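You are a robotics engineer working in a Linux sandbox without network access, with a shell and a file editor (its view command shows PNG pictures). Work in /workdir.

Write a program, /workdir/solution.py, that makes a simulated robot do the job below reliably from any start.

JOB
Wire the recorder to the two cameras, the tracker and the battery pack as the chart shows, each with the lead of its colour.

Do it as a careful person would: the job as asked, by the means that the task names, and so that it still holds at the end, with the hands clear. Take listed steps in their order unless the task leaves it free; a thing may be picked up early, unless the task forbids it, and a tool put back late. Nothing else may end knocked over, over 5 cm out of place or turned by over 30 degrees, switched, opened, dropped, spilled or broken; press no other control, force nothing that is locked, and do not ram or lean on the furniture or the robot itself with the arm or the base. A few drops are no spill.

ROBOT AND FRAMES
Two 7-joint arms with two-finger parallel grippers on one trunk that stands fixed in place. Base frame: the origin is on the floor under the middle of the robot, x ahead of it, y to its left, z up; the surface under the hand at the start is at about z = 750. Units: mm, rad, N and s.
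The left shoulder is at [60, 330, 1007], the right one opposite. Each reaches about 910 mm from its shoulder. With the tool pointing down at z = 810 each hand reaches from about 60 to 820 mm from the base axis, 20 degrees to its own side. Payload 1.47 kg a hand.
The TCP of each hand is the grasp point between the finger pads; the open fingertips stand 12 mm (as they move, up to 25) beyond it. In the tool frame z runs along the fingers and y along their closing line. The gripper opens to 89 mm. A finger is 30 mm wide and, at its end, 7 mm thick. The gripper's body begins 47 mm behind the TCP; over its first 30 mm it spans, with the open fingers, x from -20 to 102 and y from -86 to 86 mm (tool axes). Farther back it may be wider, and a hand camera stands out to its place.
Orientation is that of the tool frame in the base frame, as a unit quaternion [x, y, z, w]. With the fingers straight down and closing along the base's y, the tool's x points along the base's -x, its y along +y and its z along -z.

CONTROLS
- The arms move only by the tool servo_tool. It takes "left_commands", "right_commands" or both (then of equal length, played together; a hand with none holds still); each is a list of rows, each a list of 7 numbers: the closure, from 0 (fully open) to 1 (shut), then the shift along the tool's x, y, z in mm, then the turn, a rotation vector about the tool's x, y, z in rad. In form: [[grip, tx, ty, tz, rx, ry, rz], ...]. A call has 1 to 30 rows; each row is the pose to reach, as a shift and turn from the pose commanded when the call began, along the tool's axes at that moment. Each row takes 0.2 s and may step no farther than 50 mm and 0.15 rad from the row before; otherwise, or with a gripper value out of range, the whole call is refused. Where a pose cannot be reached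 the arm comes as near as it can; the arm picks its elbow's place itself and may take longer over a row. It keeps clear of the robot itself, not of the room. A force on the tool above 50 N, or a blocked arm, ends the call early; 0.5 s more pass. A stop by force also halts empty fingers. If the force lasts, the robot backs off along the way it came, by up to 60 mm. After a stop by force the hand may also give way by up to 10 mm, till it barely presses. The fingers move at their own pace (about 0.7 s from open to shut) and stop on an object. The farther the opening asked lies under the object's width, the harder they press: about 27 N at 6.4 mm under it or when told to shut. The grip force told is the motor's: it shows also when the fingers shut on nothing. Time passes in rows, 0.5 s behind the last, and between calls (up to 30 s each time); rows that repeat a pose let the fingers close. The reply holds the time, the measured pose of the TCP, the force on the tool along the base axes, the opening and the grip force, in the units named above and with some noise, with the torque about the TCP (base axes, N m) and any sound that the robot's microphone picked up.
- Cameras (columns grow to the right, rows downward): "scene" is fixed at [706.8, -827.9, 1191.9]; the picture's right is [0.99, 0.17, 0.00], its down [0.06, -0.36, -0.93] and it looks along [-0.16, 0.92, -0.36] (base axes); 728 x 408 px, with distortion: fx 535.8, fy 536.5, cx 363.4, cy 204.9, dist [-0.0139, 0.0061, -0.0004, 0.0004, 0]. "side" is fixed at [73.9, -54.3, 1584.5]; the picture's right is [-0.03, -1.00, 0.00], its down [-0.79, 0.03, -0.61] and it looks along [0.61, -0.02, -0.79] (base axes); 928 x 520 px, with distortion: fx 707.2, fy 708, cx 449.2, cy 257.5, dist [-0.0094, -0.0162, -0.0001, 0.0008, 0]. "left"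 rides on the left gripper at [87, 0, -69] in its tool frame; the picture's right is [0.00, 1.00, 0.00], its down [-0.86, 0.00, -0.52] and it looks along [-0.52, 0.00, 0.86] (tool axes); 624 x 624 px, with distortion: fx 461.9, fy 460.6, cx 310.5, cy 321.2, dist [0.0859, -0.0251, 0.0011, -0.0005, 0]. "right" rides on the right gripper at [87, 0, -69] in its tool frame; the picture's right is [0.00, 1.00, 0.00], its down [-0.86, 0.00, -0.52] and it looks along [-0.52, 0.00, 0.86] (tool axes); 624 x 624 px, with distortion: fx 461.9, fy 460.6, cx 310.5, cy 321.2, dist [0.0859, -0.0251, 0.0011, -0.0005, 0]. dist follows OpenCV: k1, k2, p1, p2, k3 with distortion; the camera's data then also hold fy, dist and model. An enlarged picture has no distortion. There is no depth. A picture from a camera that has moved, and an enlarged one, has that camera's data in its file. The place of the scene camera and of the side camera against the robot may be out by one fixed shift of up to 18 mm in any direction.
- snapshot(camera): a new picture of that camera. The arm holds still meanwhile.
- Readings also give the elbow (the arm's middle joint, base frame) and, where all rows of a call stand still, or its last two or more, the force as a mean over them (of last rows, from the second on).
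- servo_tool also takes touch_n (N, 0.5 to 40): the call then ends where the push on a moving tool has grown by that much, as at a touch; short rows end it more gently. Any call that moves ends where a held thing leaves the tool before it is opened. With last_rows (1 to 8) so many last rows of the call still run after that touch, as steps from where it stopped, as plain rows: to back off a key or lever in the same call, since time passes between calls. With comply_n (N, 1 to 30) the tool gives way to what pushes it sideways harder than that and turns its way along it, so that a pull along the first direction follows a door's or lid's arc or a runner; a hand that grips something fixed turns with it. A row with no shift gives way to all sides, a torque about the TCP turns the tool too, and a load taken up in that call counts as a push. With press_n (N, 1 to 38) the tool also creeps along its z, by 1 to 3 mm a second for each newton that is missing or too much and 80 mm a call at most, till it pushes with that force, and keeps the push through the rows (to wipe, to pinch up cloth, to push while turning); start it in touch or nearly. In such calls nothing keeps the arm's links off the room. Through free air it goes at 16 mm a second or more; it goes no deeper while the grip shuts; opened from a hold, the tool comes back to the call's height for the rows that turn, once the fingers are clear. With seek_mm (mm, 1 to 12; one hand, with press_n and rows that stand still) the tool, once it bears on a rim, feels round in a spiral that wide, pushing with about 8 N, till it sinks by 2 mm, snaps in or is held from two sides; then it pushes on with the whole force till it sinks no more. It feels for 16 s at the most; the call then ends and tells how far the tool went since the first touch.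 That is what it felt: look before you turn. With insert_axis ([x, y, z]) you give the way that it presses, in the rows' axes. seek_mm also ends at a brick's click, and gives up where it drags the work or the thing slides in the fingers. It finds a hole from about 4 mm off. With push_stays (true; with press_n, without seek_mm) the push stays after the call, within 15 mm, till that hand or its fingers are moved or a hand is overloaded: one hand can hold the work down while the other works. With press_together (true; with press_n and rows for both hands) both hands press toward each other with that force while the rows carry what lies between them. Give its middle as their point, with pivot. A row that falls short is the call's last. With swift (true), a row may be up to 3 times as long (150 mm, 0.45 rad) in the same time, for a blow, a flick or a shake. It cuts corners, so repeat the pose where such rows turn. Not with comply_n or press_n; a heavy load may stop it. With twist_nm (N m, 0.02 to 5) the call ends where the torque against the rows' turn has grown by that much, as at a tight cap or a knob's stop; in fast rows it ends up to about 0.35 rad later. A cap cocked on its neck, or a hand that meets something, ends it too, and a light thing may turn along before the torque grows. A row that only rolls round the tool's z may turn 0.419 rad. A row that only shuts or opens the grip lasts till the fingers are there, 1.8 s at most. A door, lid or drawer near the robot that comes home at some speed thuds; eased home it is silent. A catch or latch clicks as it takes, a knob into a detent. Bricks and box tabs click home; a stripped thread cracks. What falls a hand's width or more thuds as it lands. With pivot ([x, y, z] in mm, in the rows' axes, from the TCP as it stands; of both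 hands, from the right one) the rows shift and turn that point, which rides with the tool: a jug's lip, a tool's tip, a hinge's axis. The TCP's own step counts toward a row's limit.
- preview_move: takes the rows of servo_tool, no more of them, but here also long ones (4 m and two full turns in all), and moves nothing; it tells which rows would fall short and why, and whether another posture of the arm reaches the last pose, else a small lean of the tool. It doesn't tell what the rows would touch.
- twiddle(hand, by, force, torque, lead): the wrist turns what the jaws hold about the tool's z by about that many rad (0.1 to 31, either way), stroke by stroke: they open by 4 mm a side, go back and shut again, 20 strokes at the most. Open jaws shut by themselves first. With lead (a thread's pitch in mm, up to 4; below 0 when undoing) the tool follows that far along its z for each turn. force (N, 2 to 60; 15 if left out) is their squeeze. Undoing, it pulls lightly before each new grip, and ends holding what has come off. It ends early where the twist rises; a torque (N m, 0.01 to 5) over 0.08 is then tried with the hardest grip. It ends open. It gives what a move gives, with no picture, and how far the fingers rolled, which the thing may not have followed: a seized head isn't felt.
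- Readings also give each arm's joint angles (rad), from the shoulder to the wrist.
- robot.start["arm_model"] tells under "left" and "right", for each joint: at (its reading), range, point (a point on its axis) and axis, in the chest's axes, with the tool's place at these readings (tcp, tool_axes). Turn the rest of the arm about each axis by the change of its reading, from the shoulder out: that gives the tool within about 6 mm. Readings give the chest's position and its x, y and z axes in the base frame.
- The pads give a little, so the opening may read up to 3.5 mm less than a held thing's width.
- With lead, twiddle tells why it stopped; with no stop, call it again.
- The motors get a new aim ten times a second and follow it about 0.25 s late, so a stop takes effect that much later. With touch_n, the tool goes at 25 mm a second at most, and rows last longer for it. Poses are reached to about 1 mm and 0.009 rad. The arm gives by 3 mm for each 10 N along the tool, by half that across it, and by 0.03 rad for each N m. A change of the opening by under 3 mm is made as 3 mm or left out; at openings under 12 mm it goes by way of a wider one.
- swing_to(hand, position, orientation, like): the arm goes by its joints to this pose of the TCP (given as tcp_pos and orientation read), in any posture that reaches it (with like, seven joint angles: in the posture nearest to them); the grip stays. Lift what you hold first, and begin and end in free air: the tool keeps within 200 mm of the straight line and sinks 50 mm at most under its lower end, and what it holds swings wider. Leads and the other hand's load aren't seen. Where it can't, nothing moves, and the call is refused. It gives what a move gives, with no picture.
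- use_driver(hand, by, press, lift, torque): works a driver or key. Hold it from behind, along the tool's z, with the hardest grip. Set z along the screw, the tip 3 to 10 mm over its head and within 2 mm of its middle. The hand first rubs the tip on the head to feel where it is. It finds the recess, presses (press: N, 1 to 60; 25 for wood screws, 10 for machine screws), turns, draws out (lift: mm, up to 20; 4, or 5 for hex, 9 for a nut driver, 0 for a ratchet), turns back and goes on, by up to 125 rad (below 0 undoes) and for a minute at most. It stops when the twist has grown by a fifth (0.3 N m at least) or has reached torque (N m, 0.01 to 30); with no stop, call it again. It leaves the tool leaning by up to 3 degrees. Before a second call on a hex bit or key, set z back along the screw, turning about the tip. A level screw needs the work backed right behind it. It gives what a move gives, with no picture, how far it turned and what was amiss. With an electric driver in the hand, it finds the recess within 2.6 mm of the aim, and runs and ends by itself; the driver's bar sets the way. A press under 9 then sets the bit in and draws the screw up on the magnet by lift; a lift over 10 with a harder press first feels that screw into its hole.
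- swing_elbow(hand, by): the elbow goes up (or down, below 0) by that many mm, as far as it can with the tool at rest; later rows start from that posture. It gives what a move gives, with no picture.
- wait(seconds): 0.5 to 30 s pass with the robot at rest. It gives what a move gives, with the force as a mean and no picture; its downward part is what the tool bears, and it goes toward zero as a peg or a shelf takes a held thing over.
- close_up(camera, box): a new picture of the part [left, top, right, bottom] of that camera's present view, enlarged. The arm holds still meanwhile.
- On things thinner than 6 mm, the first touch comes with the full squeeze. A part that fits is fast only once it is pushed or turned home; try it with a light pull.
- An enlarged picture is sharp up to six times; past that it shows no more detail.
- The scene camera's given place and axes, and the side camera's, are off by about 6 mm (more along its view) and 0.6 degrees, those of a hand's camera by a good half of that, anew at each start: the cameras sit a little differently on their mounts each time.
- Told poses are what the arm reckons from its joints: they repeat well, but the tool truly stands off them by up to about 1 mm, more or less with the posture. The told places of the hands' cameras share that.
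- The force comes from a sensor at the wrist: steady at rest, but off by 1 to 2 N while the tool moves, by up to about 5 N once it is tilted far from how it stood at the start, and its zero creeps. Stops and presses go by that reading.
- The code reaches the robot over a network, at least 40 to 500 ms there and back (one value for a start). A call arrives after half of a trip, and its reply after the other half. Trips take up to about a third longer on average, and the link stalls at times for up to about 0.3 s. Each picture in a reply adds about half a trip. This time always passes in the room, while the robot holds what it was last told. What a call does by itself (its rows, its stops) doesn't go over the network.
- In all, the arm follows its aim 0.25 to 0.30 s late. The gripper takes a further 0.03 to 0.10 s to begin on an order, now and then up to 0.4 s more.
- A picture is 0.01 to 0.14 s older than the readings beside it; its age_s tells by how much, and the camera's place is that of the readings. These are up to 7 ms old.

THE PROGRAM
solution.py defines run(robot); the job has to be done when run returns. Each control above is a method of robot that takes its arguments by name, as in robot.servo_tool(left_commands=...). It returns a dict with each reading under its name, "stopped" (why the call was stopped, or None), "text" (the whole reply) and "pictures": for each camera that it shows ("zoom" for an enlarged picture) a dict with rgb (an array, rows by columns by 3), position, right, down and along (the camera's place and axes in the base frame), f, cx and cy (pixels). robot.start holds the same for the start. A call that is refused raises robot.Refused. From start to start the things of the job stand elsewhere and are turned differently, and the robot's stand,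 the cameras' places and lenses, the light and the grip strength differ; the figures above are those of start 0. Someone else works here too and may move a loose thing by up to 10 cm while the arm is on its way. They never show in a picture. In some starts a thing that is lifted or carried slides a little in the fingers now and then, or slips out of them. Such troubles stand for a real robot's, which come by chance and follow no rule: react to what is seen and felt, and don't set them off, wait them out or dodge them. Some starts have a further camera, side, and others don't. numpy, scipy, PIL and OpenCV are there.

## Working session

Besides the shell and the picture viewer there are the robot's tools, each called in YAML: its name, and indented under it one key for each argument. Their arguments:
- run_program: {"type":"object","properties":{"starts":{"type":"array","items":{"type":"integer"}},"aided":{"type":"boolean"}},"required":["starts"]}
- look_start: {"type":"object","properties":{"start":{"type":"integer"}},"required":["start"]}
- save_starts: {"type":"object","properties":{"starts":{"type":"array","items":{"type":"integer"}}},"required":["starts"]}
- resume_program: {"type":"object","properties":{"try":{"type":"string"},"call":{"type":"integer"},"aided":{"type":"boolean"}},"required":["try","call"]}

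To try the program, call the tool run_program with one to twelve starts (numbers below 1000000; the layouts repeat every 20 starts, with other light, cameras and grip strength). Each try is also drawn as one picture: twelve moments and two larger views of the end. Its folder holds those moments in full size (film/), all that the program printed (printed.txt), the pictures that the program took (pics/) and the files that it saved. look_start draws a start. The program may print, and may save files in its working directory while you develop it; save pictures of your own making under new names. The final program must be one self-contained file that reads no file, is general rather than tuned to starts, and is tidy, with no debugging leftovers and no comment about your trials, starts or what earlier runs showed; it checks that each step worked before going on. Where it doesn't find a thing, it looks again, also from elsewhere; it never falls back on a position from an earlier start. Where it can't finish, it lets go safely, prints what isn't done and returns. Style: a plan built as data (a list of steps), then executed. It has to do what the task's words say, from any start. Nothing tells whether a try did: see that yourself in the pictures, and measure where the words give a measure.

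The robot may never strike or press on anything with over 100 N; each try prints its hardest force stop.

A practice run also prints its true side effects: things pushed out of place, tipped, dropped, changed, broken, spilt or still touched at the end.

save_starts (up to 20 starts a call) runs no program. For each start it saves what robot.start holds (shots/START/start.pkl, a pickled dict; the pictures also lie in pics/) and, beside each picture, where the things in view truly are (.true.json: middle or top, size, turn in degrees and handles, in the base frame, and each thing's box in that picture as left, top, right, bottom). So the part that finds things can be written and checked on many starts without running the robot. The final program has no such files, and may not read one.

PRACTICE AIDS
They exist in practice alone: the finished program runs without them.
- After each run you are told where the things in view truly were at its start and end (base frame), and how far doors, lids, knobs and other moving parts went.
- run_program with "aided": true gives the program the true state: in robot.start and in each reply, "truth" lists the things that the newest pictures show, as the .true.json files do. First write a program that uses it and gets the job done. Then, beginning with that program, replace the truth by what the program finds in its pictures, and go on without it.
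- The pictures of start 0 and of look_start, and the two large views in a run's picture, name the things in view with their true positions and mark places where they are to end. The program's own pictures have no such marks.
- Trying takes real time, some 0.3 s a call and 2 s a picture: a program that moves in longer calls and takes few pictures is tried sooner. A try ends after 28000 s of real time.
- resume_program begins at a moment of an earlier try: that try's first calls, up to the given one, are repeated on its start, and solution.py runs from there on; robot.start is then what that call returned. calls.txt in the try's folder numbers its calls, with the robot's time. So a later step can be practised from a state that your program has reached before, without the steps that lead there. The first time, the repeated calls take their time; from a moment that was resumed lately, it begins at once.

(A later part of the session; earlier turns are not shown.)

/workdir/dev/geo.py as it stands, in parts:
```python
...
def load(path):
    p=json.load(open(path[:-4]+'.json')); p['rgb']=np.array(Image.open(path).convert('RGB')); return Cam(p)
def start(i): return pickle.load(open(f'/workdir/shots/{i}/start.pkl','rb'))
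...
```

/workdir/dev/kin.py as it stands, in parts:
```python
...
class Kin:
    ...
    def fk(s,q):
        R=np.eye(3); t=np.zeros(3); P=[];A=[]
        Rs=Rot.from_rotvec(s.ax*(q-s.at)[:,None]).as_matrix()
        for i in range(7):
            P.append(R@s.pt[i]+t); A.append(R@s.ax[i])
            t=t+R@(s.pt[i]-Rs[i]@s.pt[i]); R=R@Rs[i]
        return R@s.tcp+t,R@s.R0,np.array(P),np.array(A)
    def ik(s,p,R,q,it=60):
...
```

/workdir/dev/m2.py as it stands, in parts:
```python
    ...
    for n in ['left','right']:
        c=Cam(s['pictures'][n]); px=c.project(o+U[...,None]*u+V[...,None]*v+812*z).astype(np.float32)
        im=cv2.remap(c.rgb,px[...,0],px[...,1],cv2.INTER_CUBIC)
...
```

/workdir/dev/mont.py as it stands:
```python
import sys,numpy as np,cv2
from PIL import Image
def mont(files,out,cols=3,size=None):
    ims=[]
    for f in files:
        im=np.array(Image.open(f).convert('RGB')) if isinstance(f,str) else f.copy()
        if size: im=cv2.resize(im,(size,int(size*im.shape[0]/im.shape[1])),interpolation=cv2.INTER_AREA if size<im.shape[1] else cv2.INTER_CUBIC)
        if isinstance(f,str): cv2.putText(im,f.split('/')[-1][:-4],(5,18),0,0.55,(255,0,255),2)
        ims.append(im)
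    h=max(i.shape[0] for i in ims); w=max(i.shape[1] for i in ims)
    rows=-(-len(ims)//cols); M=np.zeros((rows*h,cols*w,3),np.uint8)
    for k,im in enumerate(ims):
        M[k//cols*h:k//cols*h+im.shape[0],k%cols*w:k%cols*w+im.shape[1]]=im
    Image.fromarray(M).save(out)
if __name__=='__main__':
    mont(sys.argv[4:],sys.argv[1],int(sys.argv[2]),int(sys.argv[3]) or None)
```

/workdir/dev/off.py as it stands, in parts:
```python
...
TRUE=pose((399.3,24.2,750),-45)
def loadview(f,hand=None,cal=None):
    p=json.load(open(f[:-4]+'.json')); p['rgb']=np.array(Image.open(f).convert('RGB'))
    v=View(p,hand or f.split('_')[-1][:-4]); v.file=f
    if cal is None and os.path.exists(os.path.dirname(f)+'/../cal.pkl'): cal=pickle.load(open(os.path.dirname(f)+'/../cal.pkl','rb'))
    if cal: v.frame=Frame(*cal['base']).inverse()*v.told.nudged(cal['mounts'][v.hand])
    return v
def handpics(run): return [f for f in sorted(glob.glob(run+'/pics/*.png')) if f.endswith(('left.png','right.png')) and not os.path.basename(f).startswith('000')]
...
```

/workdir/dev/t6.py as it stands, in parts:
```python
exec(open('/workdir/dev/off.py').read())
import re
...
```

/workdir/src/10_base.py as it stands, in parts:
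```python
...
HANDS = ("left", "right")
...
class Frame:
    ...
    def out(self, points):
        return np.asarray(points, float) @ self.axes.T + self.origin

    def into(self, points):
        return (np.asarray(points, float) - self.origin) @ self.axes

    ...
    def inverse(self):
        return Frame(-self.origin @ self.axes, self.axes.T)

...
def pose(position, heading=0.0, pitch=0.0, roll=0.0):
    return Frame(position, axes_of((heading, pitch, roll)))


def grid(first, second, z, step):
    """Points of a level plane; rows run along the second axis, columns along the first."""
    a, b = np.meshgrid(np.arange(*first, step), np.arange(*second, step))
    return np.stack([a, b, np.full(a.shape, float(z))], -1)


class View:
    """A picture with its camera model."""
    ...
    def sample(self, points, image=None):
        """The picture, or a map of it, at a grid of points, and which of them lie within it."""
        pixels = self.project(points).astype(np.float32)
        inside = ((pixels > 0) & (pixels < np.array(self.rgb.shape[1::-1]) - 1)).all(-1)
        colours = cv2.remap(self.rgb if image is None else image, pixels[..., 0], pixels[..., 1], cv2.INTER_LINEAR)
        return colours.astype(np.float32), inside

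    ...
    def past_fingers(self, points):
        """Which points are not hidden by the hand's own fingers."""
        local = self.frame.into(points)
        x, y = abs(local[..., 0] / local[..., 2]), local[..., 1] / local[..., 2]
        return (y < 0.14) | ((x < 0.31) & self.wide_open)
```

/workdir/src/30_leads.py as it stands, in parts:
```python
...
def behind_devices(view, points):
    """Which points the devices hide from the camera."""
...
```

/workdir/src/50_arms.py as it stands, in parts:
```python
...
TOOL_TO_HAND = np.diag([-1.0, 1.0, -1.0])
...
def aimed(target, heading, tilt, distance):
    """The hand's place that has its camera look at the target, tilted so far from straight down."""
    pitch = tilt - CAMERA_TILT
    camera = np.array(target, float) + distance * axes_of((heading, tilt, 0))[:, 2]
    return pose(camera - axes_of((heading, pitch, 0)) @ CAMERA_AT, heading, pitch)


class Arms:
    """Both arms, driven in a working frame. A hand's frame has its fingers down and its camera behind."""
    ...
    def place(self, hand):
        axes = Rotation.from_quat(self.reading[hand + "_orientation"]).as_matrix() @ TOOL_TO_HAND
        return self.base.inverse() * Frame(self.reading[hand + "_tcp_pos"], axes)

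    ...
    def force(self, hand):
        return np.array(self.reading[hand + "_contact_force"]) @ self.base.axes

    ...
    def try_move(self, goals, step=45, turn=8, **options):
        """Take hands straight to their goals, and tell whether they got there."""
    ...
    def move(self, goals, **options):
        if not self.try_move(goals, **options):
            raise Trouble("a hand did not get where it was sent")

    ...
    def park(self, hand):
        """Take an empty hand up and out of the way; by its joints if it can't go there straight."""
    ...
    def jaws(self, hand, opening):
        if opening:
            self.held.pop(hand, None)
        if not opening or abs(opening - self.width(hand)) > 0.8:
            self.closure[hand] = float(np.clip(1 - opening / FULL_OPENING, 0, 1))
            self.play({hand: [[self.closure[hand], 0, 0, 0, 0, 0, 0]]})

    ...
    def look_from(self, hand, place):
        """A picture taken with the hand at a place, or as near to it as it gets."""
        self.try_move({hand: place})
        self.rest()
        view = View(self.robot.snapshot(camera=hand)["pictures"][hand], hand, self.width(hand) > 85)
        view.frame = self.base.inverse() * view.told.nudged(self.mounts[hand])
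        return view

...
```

```bash
cd /workdir; for r in 013_start0 013_start12; do grep -E "^GRASP|try_move<close_on|jaws<close_on" runs/$r/log.txt | awk '/^GRASP/{printf "\n%s %s %s %s %s %s %s %s %s:",$2,$3,$4,$5,$6,$7,$8,$9,$10; next} {match($0,/\| [LR] \[[^]]*\]/); s=substr($0,RSTART,RLENGTH); n=split(s,a," "); match($0,/F\[[^]]*\]/); f=substr($0,RSTART,RLENGTH); m=split(f,b," "); match($0,/w[0-9.]*\/[0-9]*/); printf " z%s f%s %s%s;", a[n], b[m], substr($0,RSTART,RLENGTH), ($0~/stopped/?" STOP":"")}' | tr -d ']' | sed 's/  */ /g' | cut -c1-200; done
```

```text
[ -8.2 107.88 27.27 [-167.6 -0. 4. 27: z135.2 f0.0 w26.9/0; z31.3 f0.1 w26.9/0; z28.3 f0.0 w26.9/0; z28.0 f-0.1 w16.3/27;
[191.31 143.46 25.9 [-151.04 -0. 0. 27: z134.9 f0.3 w26.4/0; z30.5 f0.3 w26.4/0; z25.8 f0.0 w26.4/0; z26.4 f0.2 w16.0/27;
[ 59.92 176.97 25.9 [179.53 -0. 0. : z133.9 f0.0 w23.7/0; z30.4 f0.2 w23.7/0; z26.6 f0.4 w23.7/0; z26.6 f0.5 w13.1/26;
[294.88 136.58 25.9 [-167.04 -0. 0. 24: z134.3 f0.1 w23.7/0; z30.5 f-0.1 w23.7/0; z26.3 f-0.3 w23.7/0; z26.0 f-0.3 w13.1/27;
[ 40.4 238.57 25.9 [178.89 -0. 0. : z134.8 f-0.1 w19.5/0; z31.2 f0.4 w19.5/0; z27.0 f0.1 w19.5/0; z26.0 f0.4 w14.1/27;
[229.24 163.11 25.9 [-162.66 -0. 0. 28: z138.8 f0.3 w27.5/0;
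[122.13 73.49 27.03 [-166.78 -0. 5. 14 16.475499166020615: z135.5 f-0.2 w13.6/0; z31.8 f-0.1 w13.6/0; z27.3 f0.2 w13.6/0; z27.4 f0.2 w1.9/27;
[125.28 75.78 26.76 [-164.74 -0. 5. 14 19.62883893222158: z135.9 f-0.1 w13.6/0; z34.4 f-0.2 w13.6/0 STOP; z34.9 f0.1 w13.6/0 STOP; z34.6 f0.1 w13.6/0 STOP;
[122.58 75.2 26.76 [-166.03 -0. 5. 14 19.02401318939248: z136.5 f0.0 w14.4/0; z31.2 f-0.1 w14.4/0; z29.9 f-0.1 w14.4/0 STOP; z30.0 f-0.1 w0.0/20;
[127.12 73.63 27.03 [-164.52 -0. 5. 14 18.86259479916577: z136.6 f0.0 w14.1/0; z37.6 f0.6 w13.6/0 STOP; z37.9 f0.9 w13.6/0 STOP; z37.8 f0.5 w13.6/0 STOP;
[122.8 75.26 26.76 [-166.09 -0. 5. 14 19.062989581453696: z136.7 f-0.2 w14.4/0; z31.9 f0.0 w14.4/0; z27.1 f-0.2 w14.4/0 STOP; z27.2 f-0.1 w2.4/27;
[ 68.46 123.59 25.9 [-166.36 -0. 0. : z135.9 f0.2 w27.5/0; z31.3 f0.4 w27.5/0; z28.1 f3.8 w28.0/0; z28.2 f4.6 w17.3/27;
[ 67.68 123.89 25.9 [-169. -0. 0. 28: z134.5 f-0.4 w28.0/0; z31.0 f0.0 w28.0/0; z28.4 f1.5 w28.0/0 STOP; z28.7 f1.3 w17.3/27;
[ 67.99 123.23 25.9 [-169.87 -0. 0. : z135.3 f-0.2 w28.0/0; z30.7 f0.1 w28.0/0; z28.0 f0.7 w28.0/0 STOP; z28.7 f1.5 w16.8/27;
[ 67.52 122.74 25.9 [-170.33 -0. 0. : z134.1 f0.1 w28.0/0; z30.9 f0.2 w28.0/0; z28.3 f1.2 w28.0/0 STOP; z28.7 f1.3 w17.3/27;
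[ 67.43 121.95 25.9 [-171.11 -0. 0. : z135.4 f-0.1 w23.2/0; z30.4 f0.4 w23.2/0; z28.8 f0.6 w23.2/0 STOP; z28.8 f2.6 w17.3/27;
[357.96 109.51 25.9 [178.28 -0. 0. 25: z135.5 f0.0 w25.3/0; z30.8 f0.5 w25.3/0; z26.9 f0.2 w25.3/0; z26.9 f0.2 w14.1/27;
[207.45 -53.94 25.9 [116.79 -0. 0. 28: z134.6 f0.1 w28.0/0; z31.4 f-0.1 w28.0/0; z26.1 f-0.1 w28.0/0; z26.1 f0.2 w16.8/27;
[ 15.55 130.47 25.9 [-179.95 -0. 0. : z134.9 f0.0 w25.3/0; z31.6 f0.3 w25.3/0; z25.9 f0.3 w25.3/0; z26.0 f0.5 w14.1/27;

[-21.14 165.56 25.9 [-177.27 -0. 0. 27: z135.3 f0.4 w26.8/0; z32.0 f0.4 w26.8/0; z26.5 f0.4 w26.8/0; z26.5 f0.5 w16.1/28;
[255.25 156.19 25.9 [-166.74 -0. 0. 27: z135.6 f0.1 w26.8/0; z32.0 f0.0 w26.8/0; z25.8 f-0.2 w26.8/0; z26.1 f0.2 w16.1/28;
[ 10.48 241.77 25.9 [178.95 -0. 0. : z135.3 f0.1 w19.6/0; z31.1 f0.5 w19.6/0; z26.5 f0.6 w19.6/0; z26.8 f0.5 w14.1/28;
[228.9 160.27 25.9 [-156.72 -0. 0. 28: z138.8 f-0.1 w27.5/0;
[188.58 85.86 27.03 [-163.76 -0. 5. 14 18.884068135282632: z136.3 f0.1 w14.3/0; z31.9 f0.3 w14.3/0; z29.5 f1.3 w14.3/0 STOP; z29.5 f0.7 w0.0/21;
[190.01 86.47 27.03 [-164.55 -0. 5. 14 19.1586084926432: z137.0 f0.4 w14.1/0; z31.8 f0.4 w14.1/0; z29.1 f0.7 w14.1/0 STOP; z29.2 f0.2 w0.0/23;
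[189.5 86.17 27.03 [-164.31 -0. 5. 14 18.989033898819997: z137.2 f0.4 w14.3/0; z32.8 f0.4 w14.3/0; z29.2 f0.5 w14.1/0 STOP; z29.3 f0.4 w0.0/21;
[186.14 86.06 27.03 [-162.89 -0. 5. 14 18.336562885945142: z135.5 f0.3 w14.1/0; z33.0 f0.4 w14.1/0; z29.5 f3.8 w13.6/0; z27.8 f2.0 w0.4/28;
[190.02 86.05 27.03 [-163.69 -0. 5. 14 19.017105117464236: z137.5 f0.3 w14.3/0; z31.6 f0.3 w14.3/0; z29.6 f1.2 w14.1/0 STOP; z29.6 f0.3 w0.0/21;
[186.39 85.63 27.03 [-163.03 -0. 5. 14 18.334789047984753: z135.9 f0.3 w14.3/0; z32.4 f0.8 w14.3/0; z29.3 f3.8 w14.1/0; z27.6 f1.4 w1.1/28;
[186.35 86.09 27.03 [-163.2 -0. 5. 14 18.34039091020348: z136.0 f0.1 w13.6/0; z30.9 f0.5 w13.6/0; z29.5 f0.6 w13.6/0 STOP; z29.5 f0.2 w0.0/23;
[185.42 86.06 27.03 [-163.39 -0. 5. 14 18.14686722703582: z138.1 f0.4 w13.6/0; z32.5 f0.6 w13.6/0; z29.1 f3.5 w13.6/0; z27.8 f1.5 w0.9/28;
[ 17.81 139.56 25.9 [179.98 -0. 0. : z135.7 f0.5 w24.9/0; z31.5 f0.4 w24.9/0; z25.8 f0.4 w24.9/0; z25.8 f0.4 w14.1/28;
[185.64 86.2 27.03 [-163.27 -0. 5. 14 18.231336808559476: z137.5 f0.4 w13.6/0; z32.6 f0.6 w13.6/0; z29.2 f3.1 w13.6/0; z27.6 f0.5 w1.1/28;
[185.21 85.75 27.03 [-163.06 -0. 5. 14 18.11797276008456: z136.5 f0.5 w13.6/0; z32.3 f0.4 w13.6/0; z29.4 f3.2 w13.6/1; z28.5 f2.6 w0.9/28;
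[186.4 85.97 27.03 [-163.5 -0. 5. 14 18.372596311645495: z137.1 f0.5 w13.6/0; z32.2 f0.6 w13.6/0; z29.6 f1.1 w13.6/0 STOP; z29.6 f0.4 w0.0/22;
[188.21 86.22 27.03 [-163.81 -0. 5. 14 18.69227013044463: z135.8 f0.7 w14.1/0; z32.9 f0.6 w14.1/0; z29.3 f1.3 w14.1/0 STOP; z29.6 f0.7 w0.0/22;
```

```bash
cd /workdir; python3 - <<'E'
import json,glob,numpy as np
exec(open('/workdir/src/10_base.py').read())
T=pose((399.3,24.2,750),-45)
d=json.load(open('shots/12/pics/000_side.true.json')) if glob.glob('shots/12/pics/000_side.true.json') else json.load(open('shots/12/pics/000_scene.true.json'))
d=d['things'] if isinstance(d,dict) else d
for t in d:
    if 'lead' in t['name']: print(t)
E
cat > /tmp/top.py <<'E'
exec(open('/workdir/dev/off.py').read())
ims=[]
for s in (0,4,7,9,10,12,14,17):
    st=pickle.load(open(f'/workdir/shots/{s}/start.pkl','rb'))
    pts=grid((-70,530),(20,200),3,0.8)
    acc=np.zeros(pts.shape[:2]+(3,),np.uint8); 
    for cam in ('scene','side','right','left'):
        if cam not in st['pictures']: continue
        v=View(st['pictures'][cam],cam); v.frame=TRUE.inverse()*v.told
        c,i=v.sample(pts)
        ok=i&~behind_devices(v,pts)
        if cam in HANDS: ok&=v.past_fingers(pts)
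        acc[ok]=c[ok]
    im=np.ascontiguousarray(acc[::-1]); cv2.putText(im,str(s),(5,20),0,0.7,(255,255,255),2); ims.append(im)
Image.fromarray(np.concatenate([np.concatenate(ims[k:k+2],1) for k in range(0,8,2)],0)).save('/workdir/v/tight.png')
E
python3 /tmp/top.py
```

```text
{'name': 'yellow lead', 'centre': [638.0, 31.0, 753.0], 'corners': [[513.0, 145.0, 757.0], [513.0, 145.0, 757.0], [763.0, -83.0, 757.0], [763.0, -83.0, 757.0]], 'top_z': 757.0, 'box': [239, 263, 395, 414]}
{'name': 'red lead', 'centre': [669.0, -118.0, 753.0], 'corners': [[537.0, -13.0, 758.0], [537.0, -13.0, 758.0], [802.0, -223.0, 755.0], [802.0, -223.0, 755.0]], 'top_z': 758.0, 'box': [386, 239, 478, 359]}
{'name': 'blue lead', 'centre': [707.0, 54.0, 752.0], 'corners': [[589.0, 175.0, 755.0], [824.0, -68.0, 755.0], [824.0, -68.0, 755.0], [589.0, 175.0, 755.0]], 'top_z': 755.0, 'box': [212, 243, 377, 375]}
{'name': 'green lead', 'centre': [581.0, -75.0, 752.0], 'corners': [[461.0, 44.0, 756.0], [701.0, -194.0, 756.0], [701.0, -194.0, 756.0], [461.0, 44.0, 756.0]], 'top_z': 756.0, 'box': [352, 357, 395, 413]}
```

View /workdir/v/tight.png

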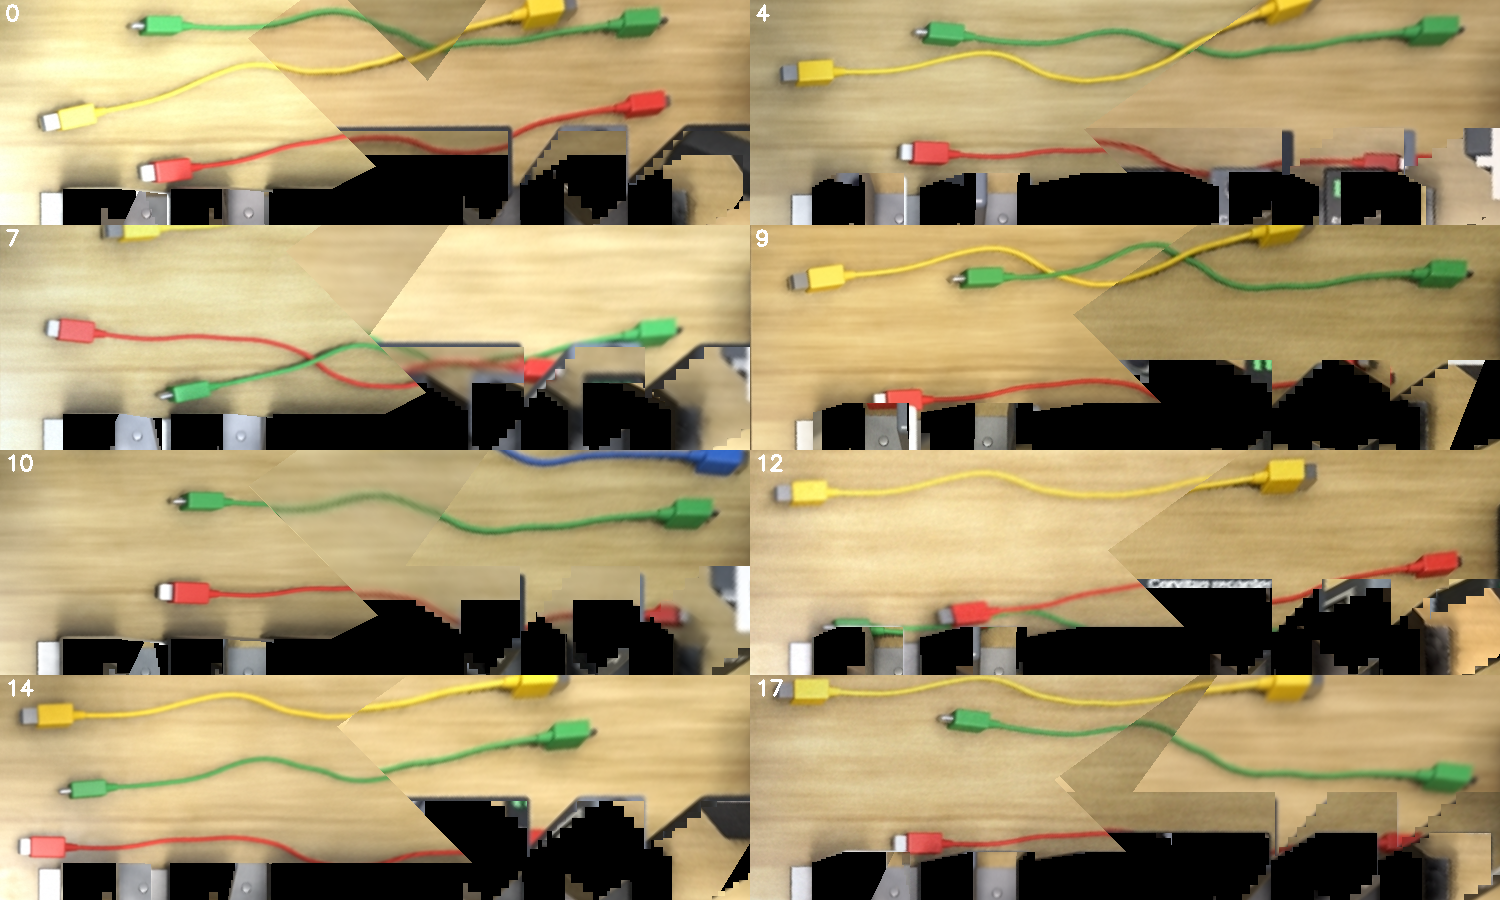

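```bash
cd /workdir; cp solution.py /tmp/solution_013.py; cat > dev/x_probe.py <<'E'

def run(robot):
    arms = Arms(robot); arms.base = pose((399.3, 24.2, 750), -45)
    arms.park('right'); arms.park('left')
    def probe(u, v, heading, top=95):
        arms.move({'left': pose((u, v, top), heading)})
        arms.try_move({'left': pose((u, v, 28.5), heading)}, step=3.5, touch_n=2)
        p = arms.place('left').origin; st = arms.reading['stopped']
        f = arms.force('left')
        arms.move({'left': pose((u, v, top), heading)})
        return p, bool(st), f
    arms.move({'left': pose((225, -40, 130), 180)})
    for opening in (14, 28):
        arms.jaws('left', opening)
        for d in (8, 10, 12, 14, 17, 20, 24, 28, 32):
            p, st, f = probe(225, -(opening / 2 + d), 180)
            print('Y', opening, round(-p[1] - opening / 2, 1), 'h', round(62 - p[2] + 24.7, 1), st, f.round(1))
    arms.jaws('left', 14)
    arms.move({'left': pose((125, -40, 130), 180)})
    for v in (-8, -24):
        for d in (10, 12, 14, 15.5, 17, 19):
            p, st, f = probe(142 - d, v, 180) if v < -20 else probe(-23 - d, v, 180, 110)
            print('X', v, round((142 if v < -20 else -23) - p[0], 1), 'h', round(62 - p[2] + 24.7, 1), st, f.round(1))
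    arms.move({'left': pose((125, 10, 130), 180)})
    for u, v in ((125, 58), (42.5, 30), (125, 25)):
        print('G', u, v, probe(u, v, 180, 120))
    arms.move({'left': pose((150, -60, 200), 180)})
    for opening in (0, 14, 28):
        arms.jaws('left', opening)
        view = arms.look_from('right', aimed((150, -60, 225), 180, 80, 260))
E
cat src/10_base.py src/50_arms.py dev/x_probe.py > solution.py
```

```text
(no output)
```

run_program:
  starts: [8]
  aided: true

```text
start 8: the program ran to its end; ended at 241 s after 124 calls; force stops 0; side effects: none; picture: runs/014_start8/film.png
truly, at the start (base frame, mm): yellow lead middle [691.0, 74.0, 753.0]; yellow plug middle [827.0, -62.0, 757.0], turned -130.0 degrees; yellow plug middle [570.0, 225.0, 757.0], turned 35.0 degrees; red lead middle [660.0, -100.0, 752.0]; red plug middle [544.0, 52.0, 755.0], turned 37.0 degrees; red plug middle [775.0, -250.0, 755.0], turned -143.0 degrees; blue lead middle [775.0, -28.0, 752.0]; blue plug middle [883.0, -185.0, 755.0], turned -145.0 degrees; blue plug middle [668.0, 129.0, 755.0], turned 35.0 degrees; green lead middle [650.0, 10.0, 752.0]; green plug middle [522.0, 151.0, 756.0], turned 42.0 degrees; green plug middle [779.0, -131.0, 756.0], turned -138.0 degrees
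truly, at the end (base frame, mm): yellow lead middle [691.0, 74.0, 753.0]; yellow plug middle [827.0, -62.0, 757.0], turned -130.0 degrees; yellow plug middle [570.0, 225.0, 757.0], turned 35.0 degrees; red lead middle [660.0, -100.0, 752.0]; red plug middle [544.0, 52.0, 755.0], turned 37.0 degrees; red plug middle [775.0, -250.0, 755.0], turned -143.0 degrees; blue lead middle [775.0, -28.0, 752.0]; blue plug middle [883.0, -185.0, 755.0], turned -145.0 degrees; blue plug middle [668.0, 129.0, 755.0], turned 35.0 degrees; green lead middle [650.0, 10.0, 752.0]; green plug middle [522.0, 151.0, 756.0], turned 42.0 degrees; green plug middle [779.0, -131.0, 756.0], turned -138.0 degrees; shipping label middle [877.0, -340.0, 825.0], turned -45.0 degrees; camera box middle [785.0, -439.0, 771.0], turned -41.0 degrees; label feeder middle [895.0, -321.0, 787.0], turned -45.0 degrees
truly, parts that move: return carton left bottom flap turns from 90 (shut) to 0 (open) degrees: 0 at the start, 0 to 0 on the way, 0 at the end
Y 14 7.1 h 4.9 True [-0.5  0.1  0.4]
Y 14 9.8 h 4.9 True [-0.5  0.2  0.5]
Y 14 12.2 h 4.8 True [-0.6 -0.1  0.8]
Y 14 14.6 h 38.8 True [-0.8 -1.1  0.5]
Y 14 17.7 h 42.1 True [ 0.3 -1.   0.7]
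Y 14 20.7 h 45.1 True [-0.5 -1.2  0.4]
Y 14 25.4 h 50.1 True [-0.1 -1.6  1.1]
Y 14 28.4 h 52.8 True [-0.2 -0.2  0.7]
Y 14 32.5 h 54.6 True [ 0.2 -0.4  0.3]
Y 28 7.7 h 5.2 True [-0.4 -0.1  0.6]
Y 28 9.5 h 5.1 True [-0.1 -0.3  0.5]
Y 28 12.3 h 5.6 True [ 0.1 -0.1  0.4]
Y 28 14.8 h 39.4 True [ 0.4 -1.7  0.9]
Y 28 18.5 h 43.3 True [-0.6 -2.5  0.9]
Y 28 21.3 h 45.8 True [-0.6 -2.3  0.8]
Y 28 24.9 h 50.0 True [ 0.2 -1.2  0.3]
Y 28 28.5 h 53.2 True [ 0.1 -0.8  0.8]
Y 28 32.3 h 55.7 True [-0.3 -0.1  1. ]
X -8 10.3 h -2.7 True [-0.4  0.1  0.9]
X -8 10.9 h -2.8 True [-0.2  0.2  0.5]
X -8 13.8 h -3.0 True [-0.8  0.1  1.7]
X -8 16.5 h 20.8 True [ 0.  -0.1  0.1]
X -8 17.1 h 57.7 True [ 0.1 -0.2  0.4]
X -8 18.2 h 58.1 False [ 0.1 -1.8 -0.4]
X -24 9.4 h 43.7 True [-0.4 -2.3  0.6]
X -24 12.0 h 57.9 False [-0.9 -0.1  0.4]
X -24 14.3 h 58.4 False [-0.1 -0.   0.2]
X -24 15.6 h 57.6 False [0.2 0.1 0.1]
X -24 17.1 h 58.0 False [0.1 0.1 0.1]
X -24 19.6 h 58.5 False [-0.1 -0.   0. ]
G 125 58 (array([125.51145366,  58.4777308 ,  89.6       ]), True, array([-0.49497475, -0.07071068,  0.6       ]))
G 42.5 30 (array([42.49711755, 30.61772363, 30.5       ]), True, array([-0.35355339, -0.07071068,  0.6       ]))
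G 125 25 (array([125.22861095,  24.96086938,  89.4       ]), True, array([ 0.07071068, -0.07071068,  0.4       ]))
```

```bash
cd /workdir; ls runs/014_start8/pics; python3 - <<'E'
import json,glob
d=json.load(open('shots/8/pics/000_scene.true.json')); d=d['things'] if isinstance(d,dict) else d
for t in d: print({k:v for k,v in t.items() if k in('name','centre','size','top_z')})
E
cat > /tmp/prof.py <<'E'
exec(open('/workdir/dev/off.py').read())
ims=[]
for f in handpics('/workdir/runs/014_start8'):
    v=loadview(f); v.frame=TRUE.inverse()*v.told
    y,h=np.meshgrid(np.arange(-70,70,.3),np.arange(130,-15,-.3))
    pts=np.stack([150+15+0*y,-60+y,200-24.7+h],-1)
    im=np.ascontiguousarray(v.sample(pts)[0].astype(np.uint8))
    for k in range(-60,70,10): cv2.line(im,(int((k+70)/.3),0),(int((k+70)/.3),im.shape[0]),(255,0,0) if k else (0,255,0),1)
    for k in range(0,130,10): cv2.line(im,(0,int((130-k)/.3)),(im.shape[1],int((130-k)/.3)),(255,0,0) if k%50 else (0,255,0),1)
    ims.append(im)
Image.fromarray(np.concatenate(ims,1)).save('/workdir/v/prof.png')
E
python3 /tmp/prof.py
```

```text
000_left.json
000_left.png
000_right.json
000_right.png
000_scene.json
000_scene.png
000_side.json
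000_side.png
144_right.json
144_right.png
148_right.json
148_right.png
152_right.json
152_right.png
{'name': 'yellow lead', 'centre': [691.0, 74.0, 753.0], 'top_z': 758.0}
{'name': 'yellow plug', 'centre': [827.0, -62.0, 757.0], 'size': [16.0, 14.0, 51.0]}
{'name': 'yellow plug', 'centre': [570.0, 225.0, 757.0], 'size': [16.0, 14.0, 51.0]}
{'name': 'red lead', 'centre': [660.0, -100.0, 752.0], 'top_z': 755.0}
{'name': 'red plug', 'centre': [544.0, 52.0, 755.0], 'size': [17.0, 11.0, 47.0]}
{'name': 'red plug', 'centre': [775.0, -250.0, 755.0], 'size': [14.0, 10.0, 44.0]}
{'name': 'blue lead', 'centre': [775.0, -28.0, 752.0], 'top_z': 755.0}
{'name': 'blue plug', 'centre': [883.0, -185.0, 755.0], 'size': [17.0, 11.0, 47.0]}
{'name': 'blue plug', 'centre': [668.0, 129.0, 755.0], 'size': [14.0, 10.0, 44.0]}
{'name': 'green lead', 'centre': [650.0, 10.0, 752.0], 'top_z': 756.0}
{'name': 'green plug', 'centre': [522.0, 151.0, 756.0], 'size': [13.0, 13.0, 48.0]}
{'name': 'green plug', 'centre': [779.0, -131.0, 756.0], 'size': [13.0, 13.0, 48.0]}
```

View /workdir/v/prof.png

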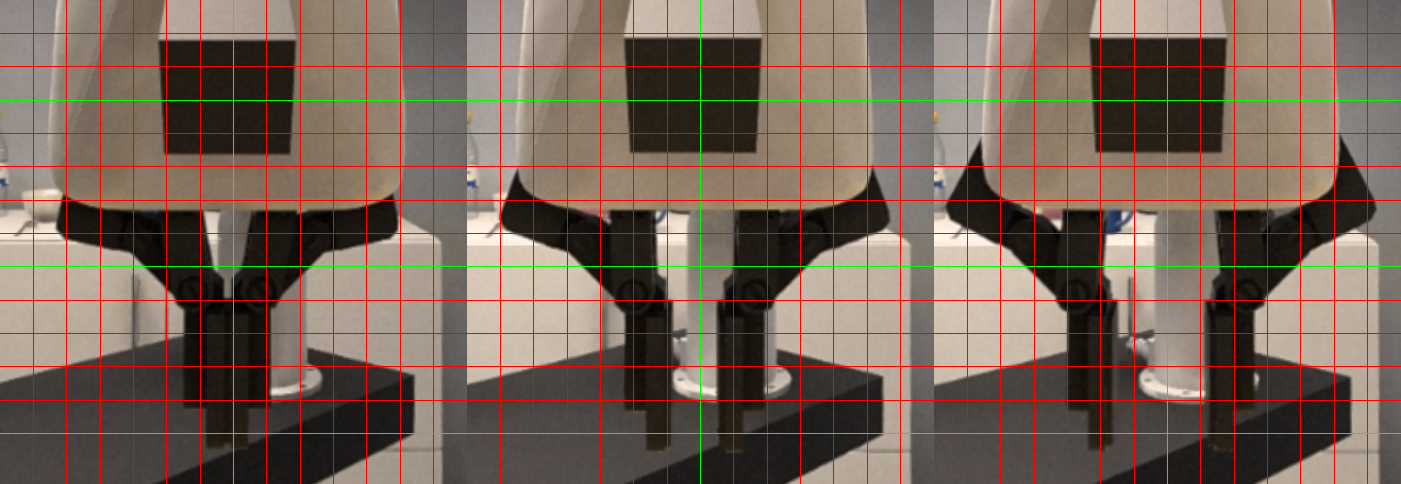

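```bash
cd /workdir; cat > dev/x_probe.py <<'E'

def run(robot):
    arms = Arms(robot); arms.base = pose((399.3, 24.2, 750), -45)
    arms.park('right'); arms.park('left')
    def probe(hand, a, b, heading):
        arms.move({hand: pose((a[0], a[1], 125), heading)})
        arms.move({hand: pose(a, heading)})
        arms.try_move({hand: pose(b, heading)}, step=2.5, touch_n=2)
        p = arms.place(hand).origin; st = arms.reading['stopped']; f = arms.force(hand)
        arms.move({hand: pose(a, heading)})
        arms.move({hand: pose((a[0], a[1], 125), heading)})
        return p.round(1), bool(st), f.round(1)
    for hand, us, gaps, hd in (('left', (0, 85, 170), (-45, 42, 125), 90), ('right', (280, 365, 450), (325, 407, 495), 270)):
        arms.jaws(hand, 0)
        for u in us:
            p = probe(hand, (u, 0, 105), (u, 0, 70), 180); print('top', u, round(p[0][2] - 24.7, 1), p[1])
            p = probe(hand, (u, 32, 115), (u, 32, 70), 180); print('mid top', u, round(p[0][2] - 24.7, 1), p[1])
            p = probe(hand, (u, 76, 68), (u, 50, 68), 180); print('back', u, round(p[0][1] - 13.5, 1), p[1], p[2])
        p = probe(hand, (us[1], -26, 68), (us[1], 0, 68), 180); print('front', us[1], round(p[0][1] + 13.5, 1), p[1], p[2])
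        for u in gaps:
            for s in (-1, 1):
                if u == -45 and s < 0 or u == 495 and s > 0: continue
                p = probe(hand, (u, 10, 84), (u + 22 * s, 10, 84), hd); print('side', u, s, round(p[0][0] + 7 * s, 1), p[1], p[2])
        arms.park(hand)
E
cat src/10_base.py src/50_arms.py dev/x_probe.py > solution.py
```

```text
(no output)
```

run_program:
  starts: [8]
  aided: true

```text
start 8: the program ran to its end; ended at 238 s after 157 calls; force stops 0; side effects: none; picture: runs/015_start8/film.png
truly, at the start (base frame, mm): yellow lead middle [691.0, 74.0, 753.0]; yellow plug middle [827.0, -62.0, 757.0], turned -130.0 degrees; yellow plug middle [570.0, 225.0, 757.0], turned 35.0 degrees; red lead middle [660.0, -100.0, 752.0]; red plug middle [544.0, 52.0, 755.0], turned 37.0 degrees; red plug middle [775.0, -250.0, 755.0], turned -143.0 degrees; blue lead middle [775.0, -28.0, 752.0]; blue plug middle [883.0, -185.0, 755.0], turned -145.0 degrees; blue plug middle [668.0, 129.0, 755.0], turned 35.0 degrees; green lead middle [650.0, 10.0, 752.0]; green plug middle [522.0, 151.0, 756.0], turned 42.0 degrees; green plug middle [779.0, -131.0, 756.0], turned -138.0 degrees
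truly, at the end (base frame, mm): yellow lead middle [691.0, 74.0, 753.0]; yellow plug middle [827.0, -62.0, 757.0], turned -130.0 degrees; yellow plug middle [570.0, 225.0, 757.0], turned 35.0 degrees; red lead middle [660.0, -100.0, 752.0]; red plug middle [544.0, 52.0, 755.0], turned 37.0 degrees; red plug middle [775.0, -250.0, 755.0], turned -143.0 degrees; blue lead middle [775.0, -28.0, 752.0]; blue plug middle [883.0, -185.0, 755.0], turned -145.0 degrees; blue plug middle [668.0, 129.0, 755.0], turned 35.0 degrees; green lead middle [650.0, 10.0, 752.0]; green plug middle [522.0, 151.0, 756.0], turned 42.0 degrees; green plug middle [779.0, -131.0, 756.0], turned -138.0 degrees; shipping label middle [877.0, -340.0, 825.0], turned -45.0 degrees; camera box middle [785.0, -439.0, 771.0], turned -41.0 degrees; label feeder middle [895.0, -321.0, 787.0], turned -45.0 degrees; return carton left bottom flap middle [905.0, -594.0, 759.0], turned to 0.0 degrees (shut 90.0, open 0.0)
truly, parts that move: return carton left bottom flap turns from 90 (shut) to 0 (open) degrees: 0 at the start, 0 to 0 on the way, 0 at the end; return carton left wall turns from 90 (shut) to 0 (open) degrees: 2 at the start, 2 to 2 on the way, 2 at the end; return carton left top flap turns from 90 (shut) to 0 (open) degrees: 0 at the start, 0 to 0 on the way, 0 at the end
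top 0 64.0 True
mid top 0 77.1 True
back 0 50.6 True [-0.4  0.6  0.3]
top 85 64.0 True
mid top 85 67.9 True
back 85 50.5 True [0.1 0.7 0. ]
top 170 64.1 True
mid top 170 63.9 True
back 170 50.7 True [-0.3  0.7  0. ]
front 85 1.2 True [-0.1 -1.   0. ]
side -45 1 -23.4 True [-0.8 -0.1 -0.4]
side 42 -1 23.4 True [ 0.4  0.4 -0.1]
side 42 1 61.4 True [-1.2  0.1  0.2]
side 125 -1 108.3 True [ 0.2  0.1 -0.1]
side 125 1 140.6 True [-0.5 -0.1 -0.1]
top 280 63.0 True
mid top 280 62.9 True
back 280 50.0 True [ 0.1  0.6 -0.4]
top 365 63.0 True
mid top 365 66.8 True
back 365 49.9 True [-0.1  0.4 -0.4]
top 450 62.8 True
mid top 450 62.7 True
back 450 49.9 True [ 0.7  1.3 -0.9]
front 365 0.6 True [ 0.4 -0.4 -0.3]
side 325 -1 309.1 True [ 0.7  0.  -0.4]
side 325 1 340.8 True [-0.6 -0.  -0.2]
side 407 -1 388.1 True [ 0.6 -0.3 -0.3]
side 407 1 426.0 True [-0.4 -0.3 -0.4]
side 495 -1 473.1 True [ 1.   0.4 -0.6]
```

```bash
cd /workdir; grep -B3 'TROUBLE a hand' runs/013_start0/log.txt runs/013_start12/log.txt -h | cut -c1-420; grep -h 'park' runs/013_start0/log.txt | grep -v rise | sed -E 's/^([0-9]+s).*\| ([LR]) .* e(\[[^]]*\]).*/\1 \2 \3/' | tr '\n' ';' | cut -c1-1500
```

```text
GRASP [229.24 163.11  25.9 ] [-162.66   -0.      0.  ] 28 -8.4
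375s 259 jaws<close_on<pick  | R [239.2 153.2 138.8] [-160.5 0.2 -0.5] F[0.1 -0.2 0.3] w27.5/0 q[1.7 1.3] e[194 -267 325]
376s 260 try_move<move<close_on  | R [237.0 155.4 128.2] [-161.4 -0.1 -0.4] F[-0.3 -0.0 -0.1] w27.5/0 q[1.7 1.3] e[195 -266 321] || right hand out of reach, approached as far as the arm can: row 1 (row 1: joint 1 at its end (1 is at the shoulder); short by 29.0 mm and 0.035 rad)
TROUBLE a hand did not get where it was sent
--
1100s 745 try_move<move<lay_out  | L [16.1 130.8 439.9] [-179.9 0.0 -0.1] F[0.1 0.4 -0.4] w14.1/27 q[1.9 0.1] e[-359 107 506]
1104s 746 try_move<move<lay_out  | L [267.6 105.8 440.2] [177.1 -39.8 -8.0] F[0.2 0.4 -0.2] w14.1/27 q[1.2 0.3] e[-267 119 436]
1105s 747 try_move<move<lay_out  | L [267.4 105.6 440.4] [177.0 -39.8 -8.0] F[0.1 -0.1 -0.2] w14.1/27 q[1.2 0.3] e[-267 119 437] || left hand out of reach, approached as far as the arm can: row 1 (row 1: joint 1 at its end (1 is at the shoulder); short by 17.0 mm and 0.087 rad)
TROUBLE a hand did not get where it was sent
--
GRASP [228.9  160.27  25.9 ] [-156.72   -0.      0.  ] 28 -8.4
263s 162 jaws<close_on<pick  | R [243.7 152.2 138.8] [-155.7 -0.4 -0.3] F[-0.4 -0.2 -0.1] w27.5/0 q[1.7 1.2] e[196 -267 323]
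264s 163 try_move<move<close_on  | R [235.3 156.3 115.0] [-156.7 -0.0 0.0] F[-0.6 -0.1 0.1] w27.5/0 q[1.7 1.3] e[196 -264 313] || right hand out of reach, approached as far as the arm can: row 1 (row 1: joint 1 at its end (1 is at the shoulder); short by 15.0 mm and 0.0 rad)
TROUBLE a hand did not get where it was sent
--
883s 446 try_move<rise<lay_out  | L [18.9 139.5 201.4] [-179.9 -0.3 -0.2] F[0.5 0.6 0.1] w14.1/28 q[1.9 0.5] e[-364 254 313]
886s 447 try_move<move<lay_out  | L [19.1 140.0 440.2] [179.6 0.3 -0.0] F[0.4 0.6 0.1] w14.1/28 q[2.3 0.2] e[-310 152 448]
890s 448 try_move<move<lay_out  | L [258.1 138.9 439.9] [176.3 -37.3 -10.0] F[0.5 0.5 0.0] w14.1/28 q[1.3 0.2] e[-267 120 437] || left hand out of reach, approached as far as the arm can: row 13 (row 13: joint 1 at its end (1 is at the shoulder); short by 13.0 mm and 0.035 rad)
TROUBLE a hand did not get where it was sent
23s R [215 -388 447];58s L [-568 43 525];69s R [213 -386 449];154s L [-565 40 526];176s R [255 -408 406];194s L [-484 -214 484];206s R [252 -405 409];288s L [-486 -212 485];310s R [260 -406 395];327s L [-487 -209 488];339s R [259 -407 397];379s R [272 -401 368];403s L [-568 53 522];421s L [-486 -209 488];433s R [269 -403 376];460s L [-488 -208 488];479s L [-488 -208 489];489s R [267 -405 381];514s L [-486 -208 489];532s L [-482 -212 486];543s R [264 -408 389];570s L [-485 -212 486];587s L [-482 -213 485];598s R [260 -404 396];621s L [-485 -211 486];639s L [-484 -214 485];650s R [256 -405 403];674s L [-484 -212 485];685s R [255 -406 405];713s L [-487 -212 485];730s L [-485 -211 488];741s R [251 -407 412];1023s L [-560 103 506];1045s R [253 -406 407];1063s L [-540 181 456];1075s R [252 -408 411];1131s L [-516 219 418];1134s R [251 -407 411];1151s L [-482 249 373];1163s R [248 -406 415];1179s L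 [-566 56 522];1196s L [-550 155 475];1208s R [246 -405 418];1222s L [-568 41 525];
```

```bash
cd /workdir; cat > /tmp/k.py <<'E'
exec(open('/workdir/dev/off.py').read())
from kin import *
st=pickle.load(open('/workdir/shots/0/start.pkl','rb')); chest=np.array(st['chest position'])
K={h:Kin(st['arm_model'][h],chest) for h in HANDS}
print(K['right'].lim.T, K['left'].lim.T)
rng=np.random.default_rng(0)
def sols(h,pl,n=60):
    k=K[h]; p=TRUE*pl; out=[]
    q0=np.array(st[h+'_joint angles'])
    for _ in range(n):
        q=k.ik(p.origin,p.axes@TOOL_TO_HAND,np.clip(q0+rng.normal(0,.6,7)+np.r_[0,0,0,0,0,0,2.5*(1 if h=='left' else 1)],k.lim[:,0],k.lim[:,1]))
        if q is not None: out.append((TRUE.into(k.fk(q)[2][3]),q))
    return sorted(out,key=lambda o:o[1][2])
for h,pl in [('right',pose((229,163,101),197)),('right',pose((229,163,26),197)),('right',pose((300,137,101),197)),('right',pose((358,110,101),180)),('right',pose((470,-50,240),190)),('left',pose((-140,40,260),175)),('left',pose((140,240,101),175)),('left',pose((285,-30,55),90))]:
    s=sols(h,pl); print(h,pl.origin,len(s))
    for e,q in s[::max(1,len(s)//5)]+s[-1:]: print('   ',e.round(),q)
E
python3 /tmp/k.py
```

```text
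[[-3.05 -2.02 -3.05 -0.05 -3.05 -1.66 -3.05]
 [ 3.05  2.06  3.05  3.16  3.05  3.11  3.05]] [[-3.05 -2.02 -3.05 -0.05 -3.05 -1.66 -3.05]
 [ 3.05  2.06  3.05  3.16  3.05  3.11  3.05]]
right [229. 163. 101.] 35
    [   7. -198.  312.] [ 0.98  1.37 -1.49  0.93  1.36  1.63  0.54]
    [  27. -212.  362.] [ 0.87  1.09 -0.89  0.96  0.78  1.37  0.65]
    [  38. -217.  372.] [ 0.81  1.04 -0.72  0.98  0.63  1.32  0.7 ]
    [  49. -222.  380.] [ 0.75  0.99 -0.57  0.99  0.49  1.28  0.75]
    [  63. -228.  387.] [ 0.66  0.95 -0.38  0.99  0.33  1.25  0.81]
    [ 154. -256.  371.] [ 0.11  1.04  0.74  0.97 -0.64  1.32  1.21]
right [229. 163.  26.] 33
    [   5. -197.  306.] [ 0.97  1.33 -1.17  1.    1.15  1.38  0.55]
    [  19. -202.  331.] [ 0.9   1.2  -0.9   1.02  0.87  1.26  0.61]
    [  31. -206.  344.] [ 0.84  1.14 -0.73  1.03  0.71  1.19  0.66]
    [  34. -207.  346.] [ 0.82  1.13 -0.69  1.04  0.67  1.18  0.67]
    [  53. -214.  359.] [ 0.71  1.06 -0.46  1.05  0.45  1.12  0.76]
    [  76. -222.  367.] [ 0.59  1.02 -0.22  1.06  0.21  1.08  0.86]
    [ 165. -251.  343.] [ 0.09  1.14  0.74  1.03 -0.72  1.2   1.24]
right [300. 137. 101.] 38
    [ 199. -277.  344.] [ 3.04 -1.19 -2.04  0.93 -0.98  1.46  1.19]
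    [  43. -201.  318.] [ 0.85  1.33 -1.41  0.91  1.28  1.59  0.45]
    [  66. -219.  366.] [ 0.72  1.06 -0.78  0.95  0.68  1.34  0.58]
    [  70. -221.  370.] [ 0.69  1.04 -0.71  0.95  0.62  1.33  0.6 ]
    [  73. -224.  373.] [ 0.67  1.03 -0.66  0.96  0.57  1.31  0.61]
    [ 138. -255.  388.] [ 0.25  0.94  0.2   0.98 -0.17  1.24  0.91]
    [ 184. -273.  363.] [-0.03  1.08  0.83  0.95 -0.73  1.36  1.12]
right [358. 110. 101.] 49
    [ 198. -285.  363.] [ 3.05 -1.08 -2.37  0.92 -0.68  1.35  1.3 ]
    [ 210. -290.  349.] [ 2.99 -1.15 -2.16  0.9  -0.88  1.42  1.36]
    [  76. -208.  324.] [ 0.73  1.29 -1.31  0.88  1.2   1.56  0.68]
    [  88. -220.  354.] [ 0.65  1.12 -0.91  0.91  0.8   1.4   0.75]
    [ 109. -236.  375.] [ 0.51  1.01 -0.52  0.94  0.45  1.29  0.87]
    [ 128. -248.  383.] [ 0.38  0.96 -0.24  0.95  0.21  1.25  0.96]
    [ 140. -255.  385.] [ 0.29  0.95 -0.07  0.95  0.06  1.24  1.02]
right [470. -50. 240.] 54
    [ 211. -387.  451.] [ 2.67 -0.73 -2.35  1.11 -0.49  1.48  0.83]
    [ 224. -395.  441.] [ 2.59 -0.8  -2.18  1.1  -0.63  1.52  0.89]
    [ 234. -400.  432.] [ 2.55 -0.85 -2.05  1.1  -0.73  1.56  0.92]
    [ 262. -407.  393.] [ 2.48 -1.07 -1.65  1.06 -1.1   1.74  1.04]
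    [ 113. -276.  437.] [ 0.53  0.82 -1.02  1.1   0.67  1.54  0.28]
    [ 126. -300.  454.] [ 0.39  0.7  -0.71  1.12  0.44  1.46  0.38]
    [ 201. -380.  457.] [-0.4   0.69  0.64  1.12 -0.39  1.45  0.78]
left [-140.   40.  260.] 60
    [-524. -146.  520.] [ 3.05  0.63 -2.61  2.4   0.32  1.32 -0.59]
    [-548.  159.  473.] [ 1.71 -0.87 -0.81  2.37 -0.59  1.48  0.3 ]
    [-564.   87.  511.] [ 1.38 -0.68 -0.62  2.39 -0.39  1.35  0.09]
    [-566.   40.  526.] [ 1.13 -0.6  -0.44  2.4  -0.25  1.3  -0.04]
    [-564.   -4.  534.] [ 0.86 -0.55 -0.22  2.41 -0.12  1.27 -0.17]
    [-538. -113.  529.] [ 0.12 -0.58  0.38  2.4   0.21  1.29 -0.49]
left [140. 240. 101.] 59
    [-271.  151.  411.] [ 3.02 -0.89 -2.37  1.28 -0.62  1.21 -0.19]
    [-283.  212.  310.] [ 2.81 -1.39 -1.56  1.22 -1.41  1.64  0.03]
    [-202.   -6.  410.] [ 0.86  0.9  -0.78  1.28  0.63  1.21 -0.82]
    [-206.    2.  416.] [ 0.82  0.87 -0.7   1.29  0.56  1.18 -0.79]
    [-214.   18.  425.] [ 0.73  0.81 -0.54  1.3   0.42  1.14 -0.72]
    [-239.   70.  438.] [ 0.39  0.74 -0.02  1.31  0.02  1.09 -0.51]
    [-257.  111.  431.] [ 0.11  0.78  0.39  1.3  -0.3   1.12 -0.35]
left [285. -30.  55.] 0
```

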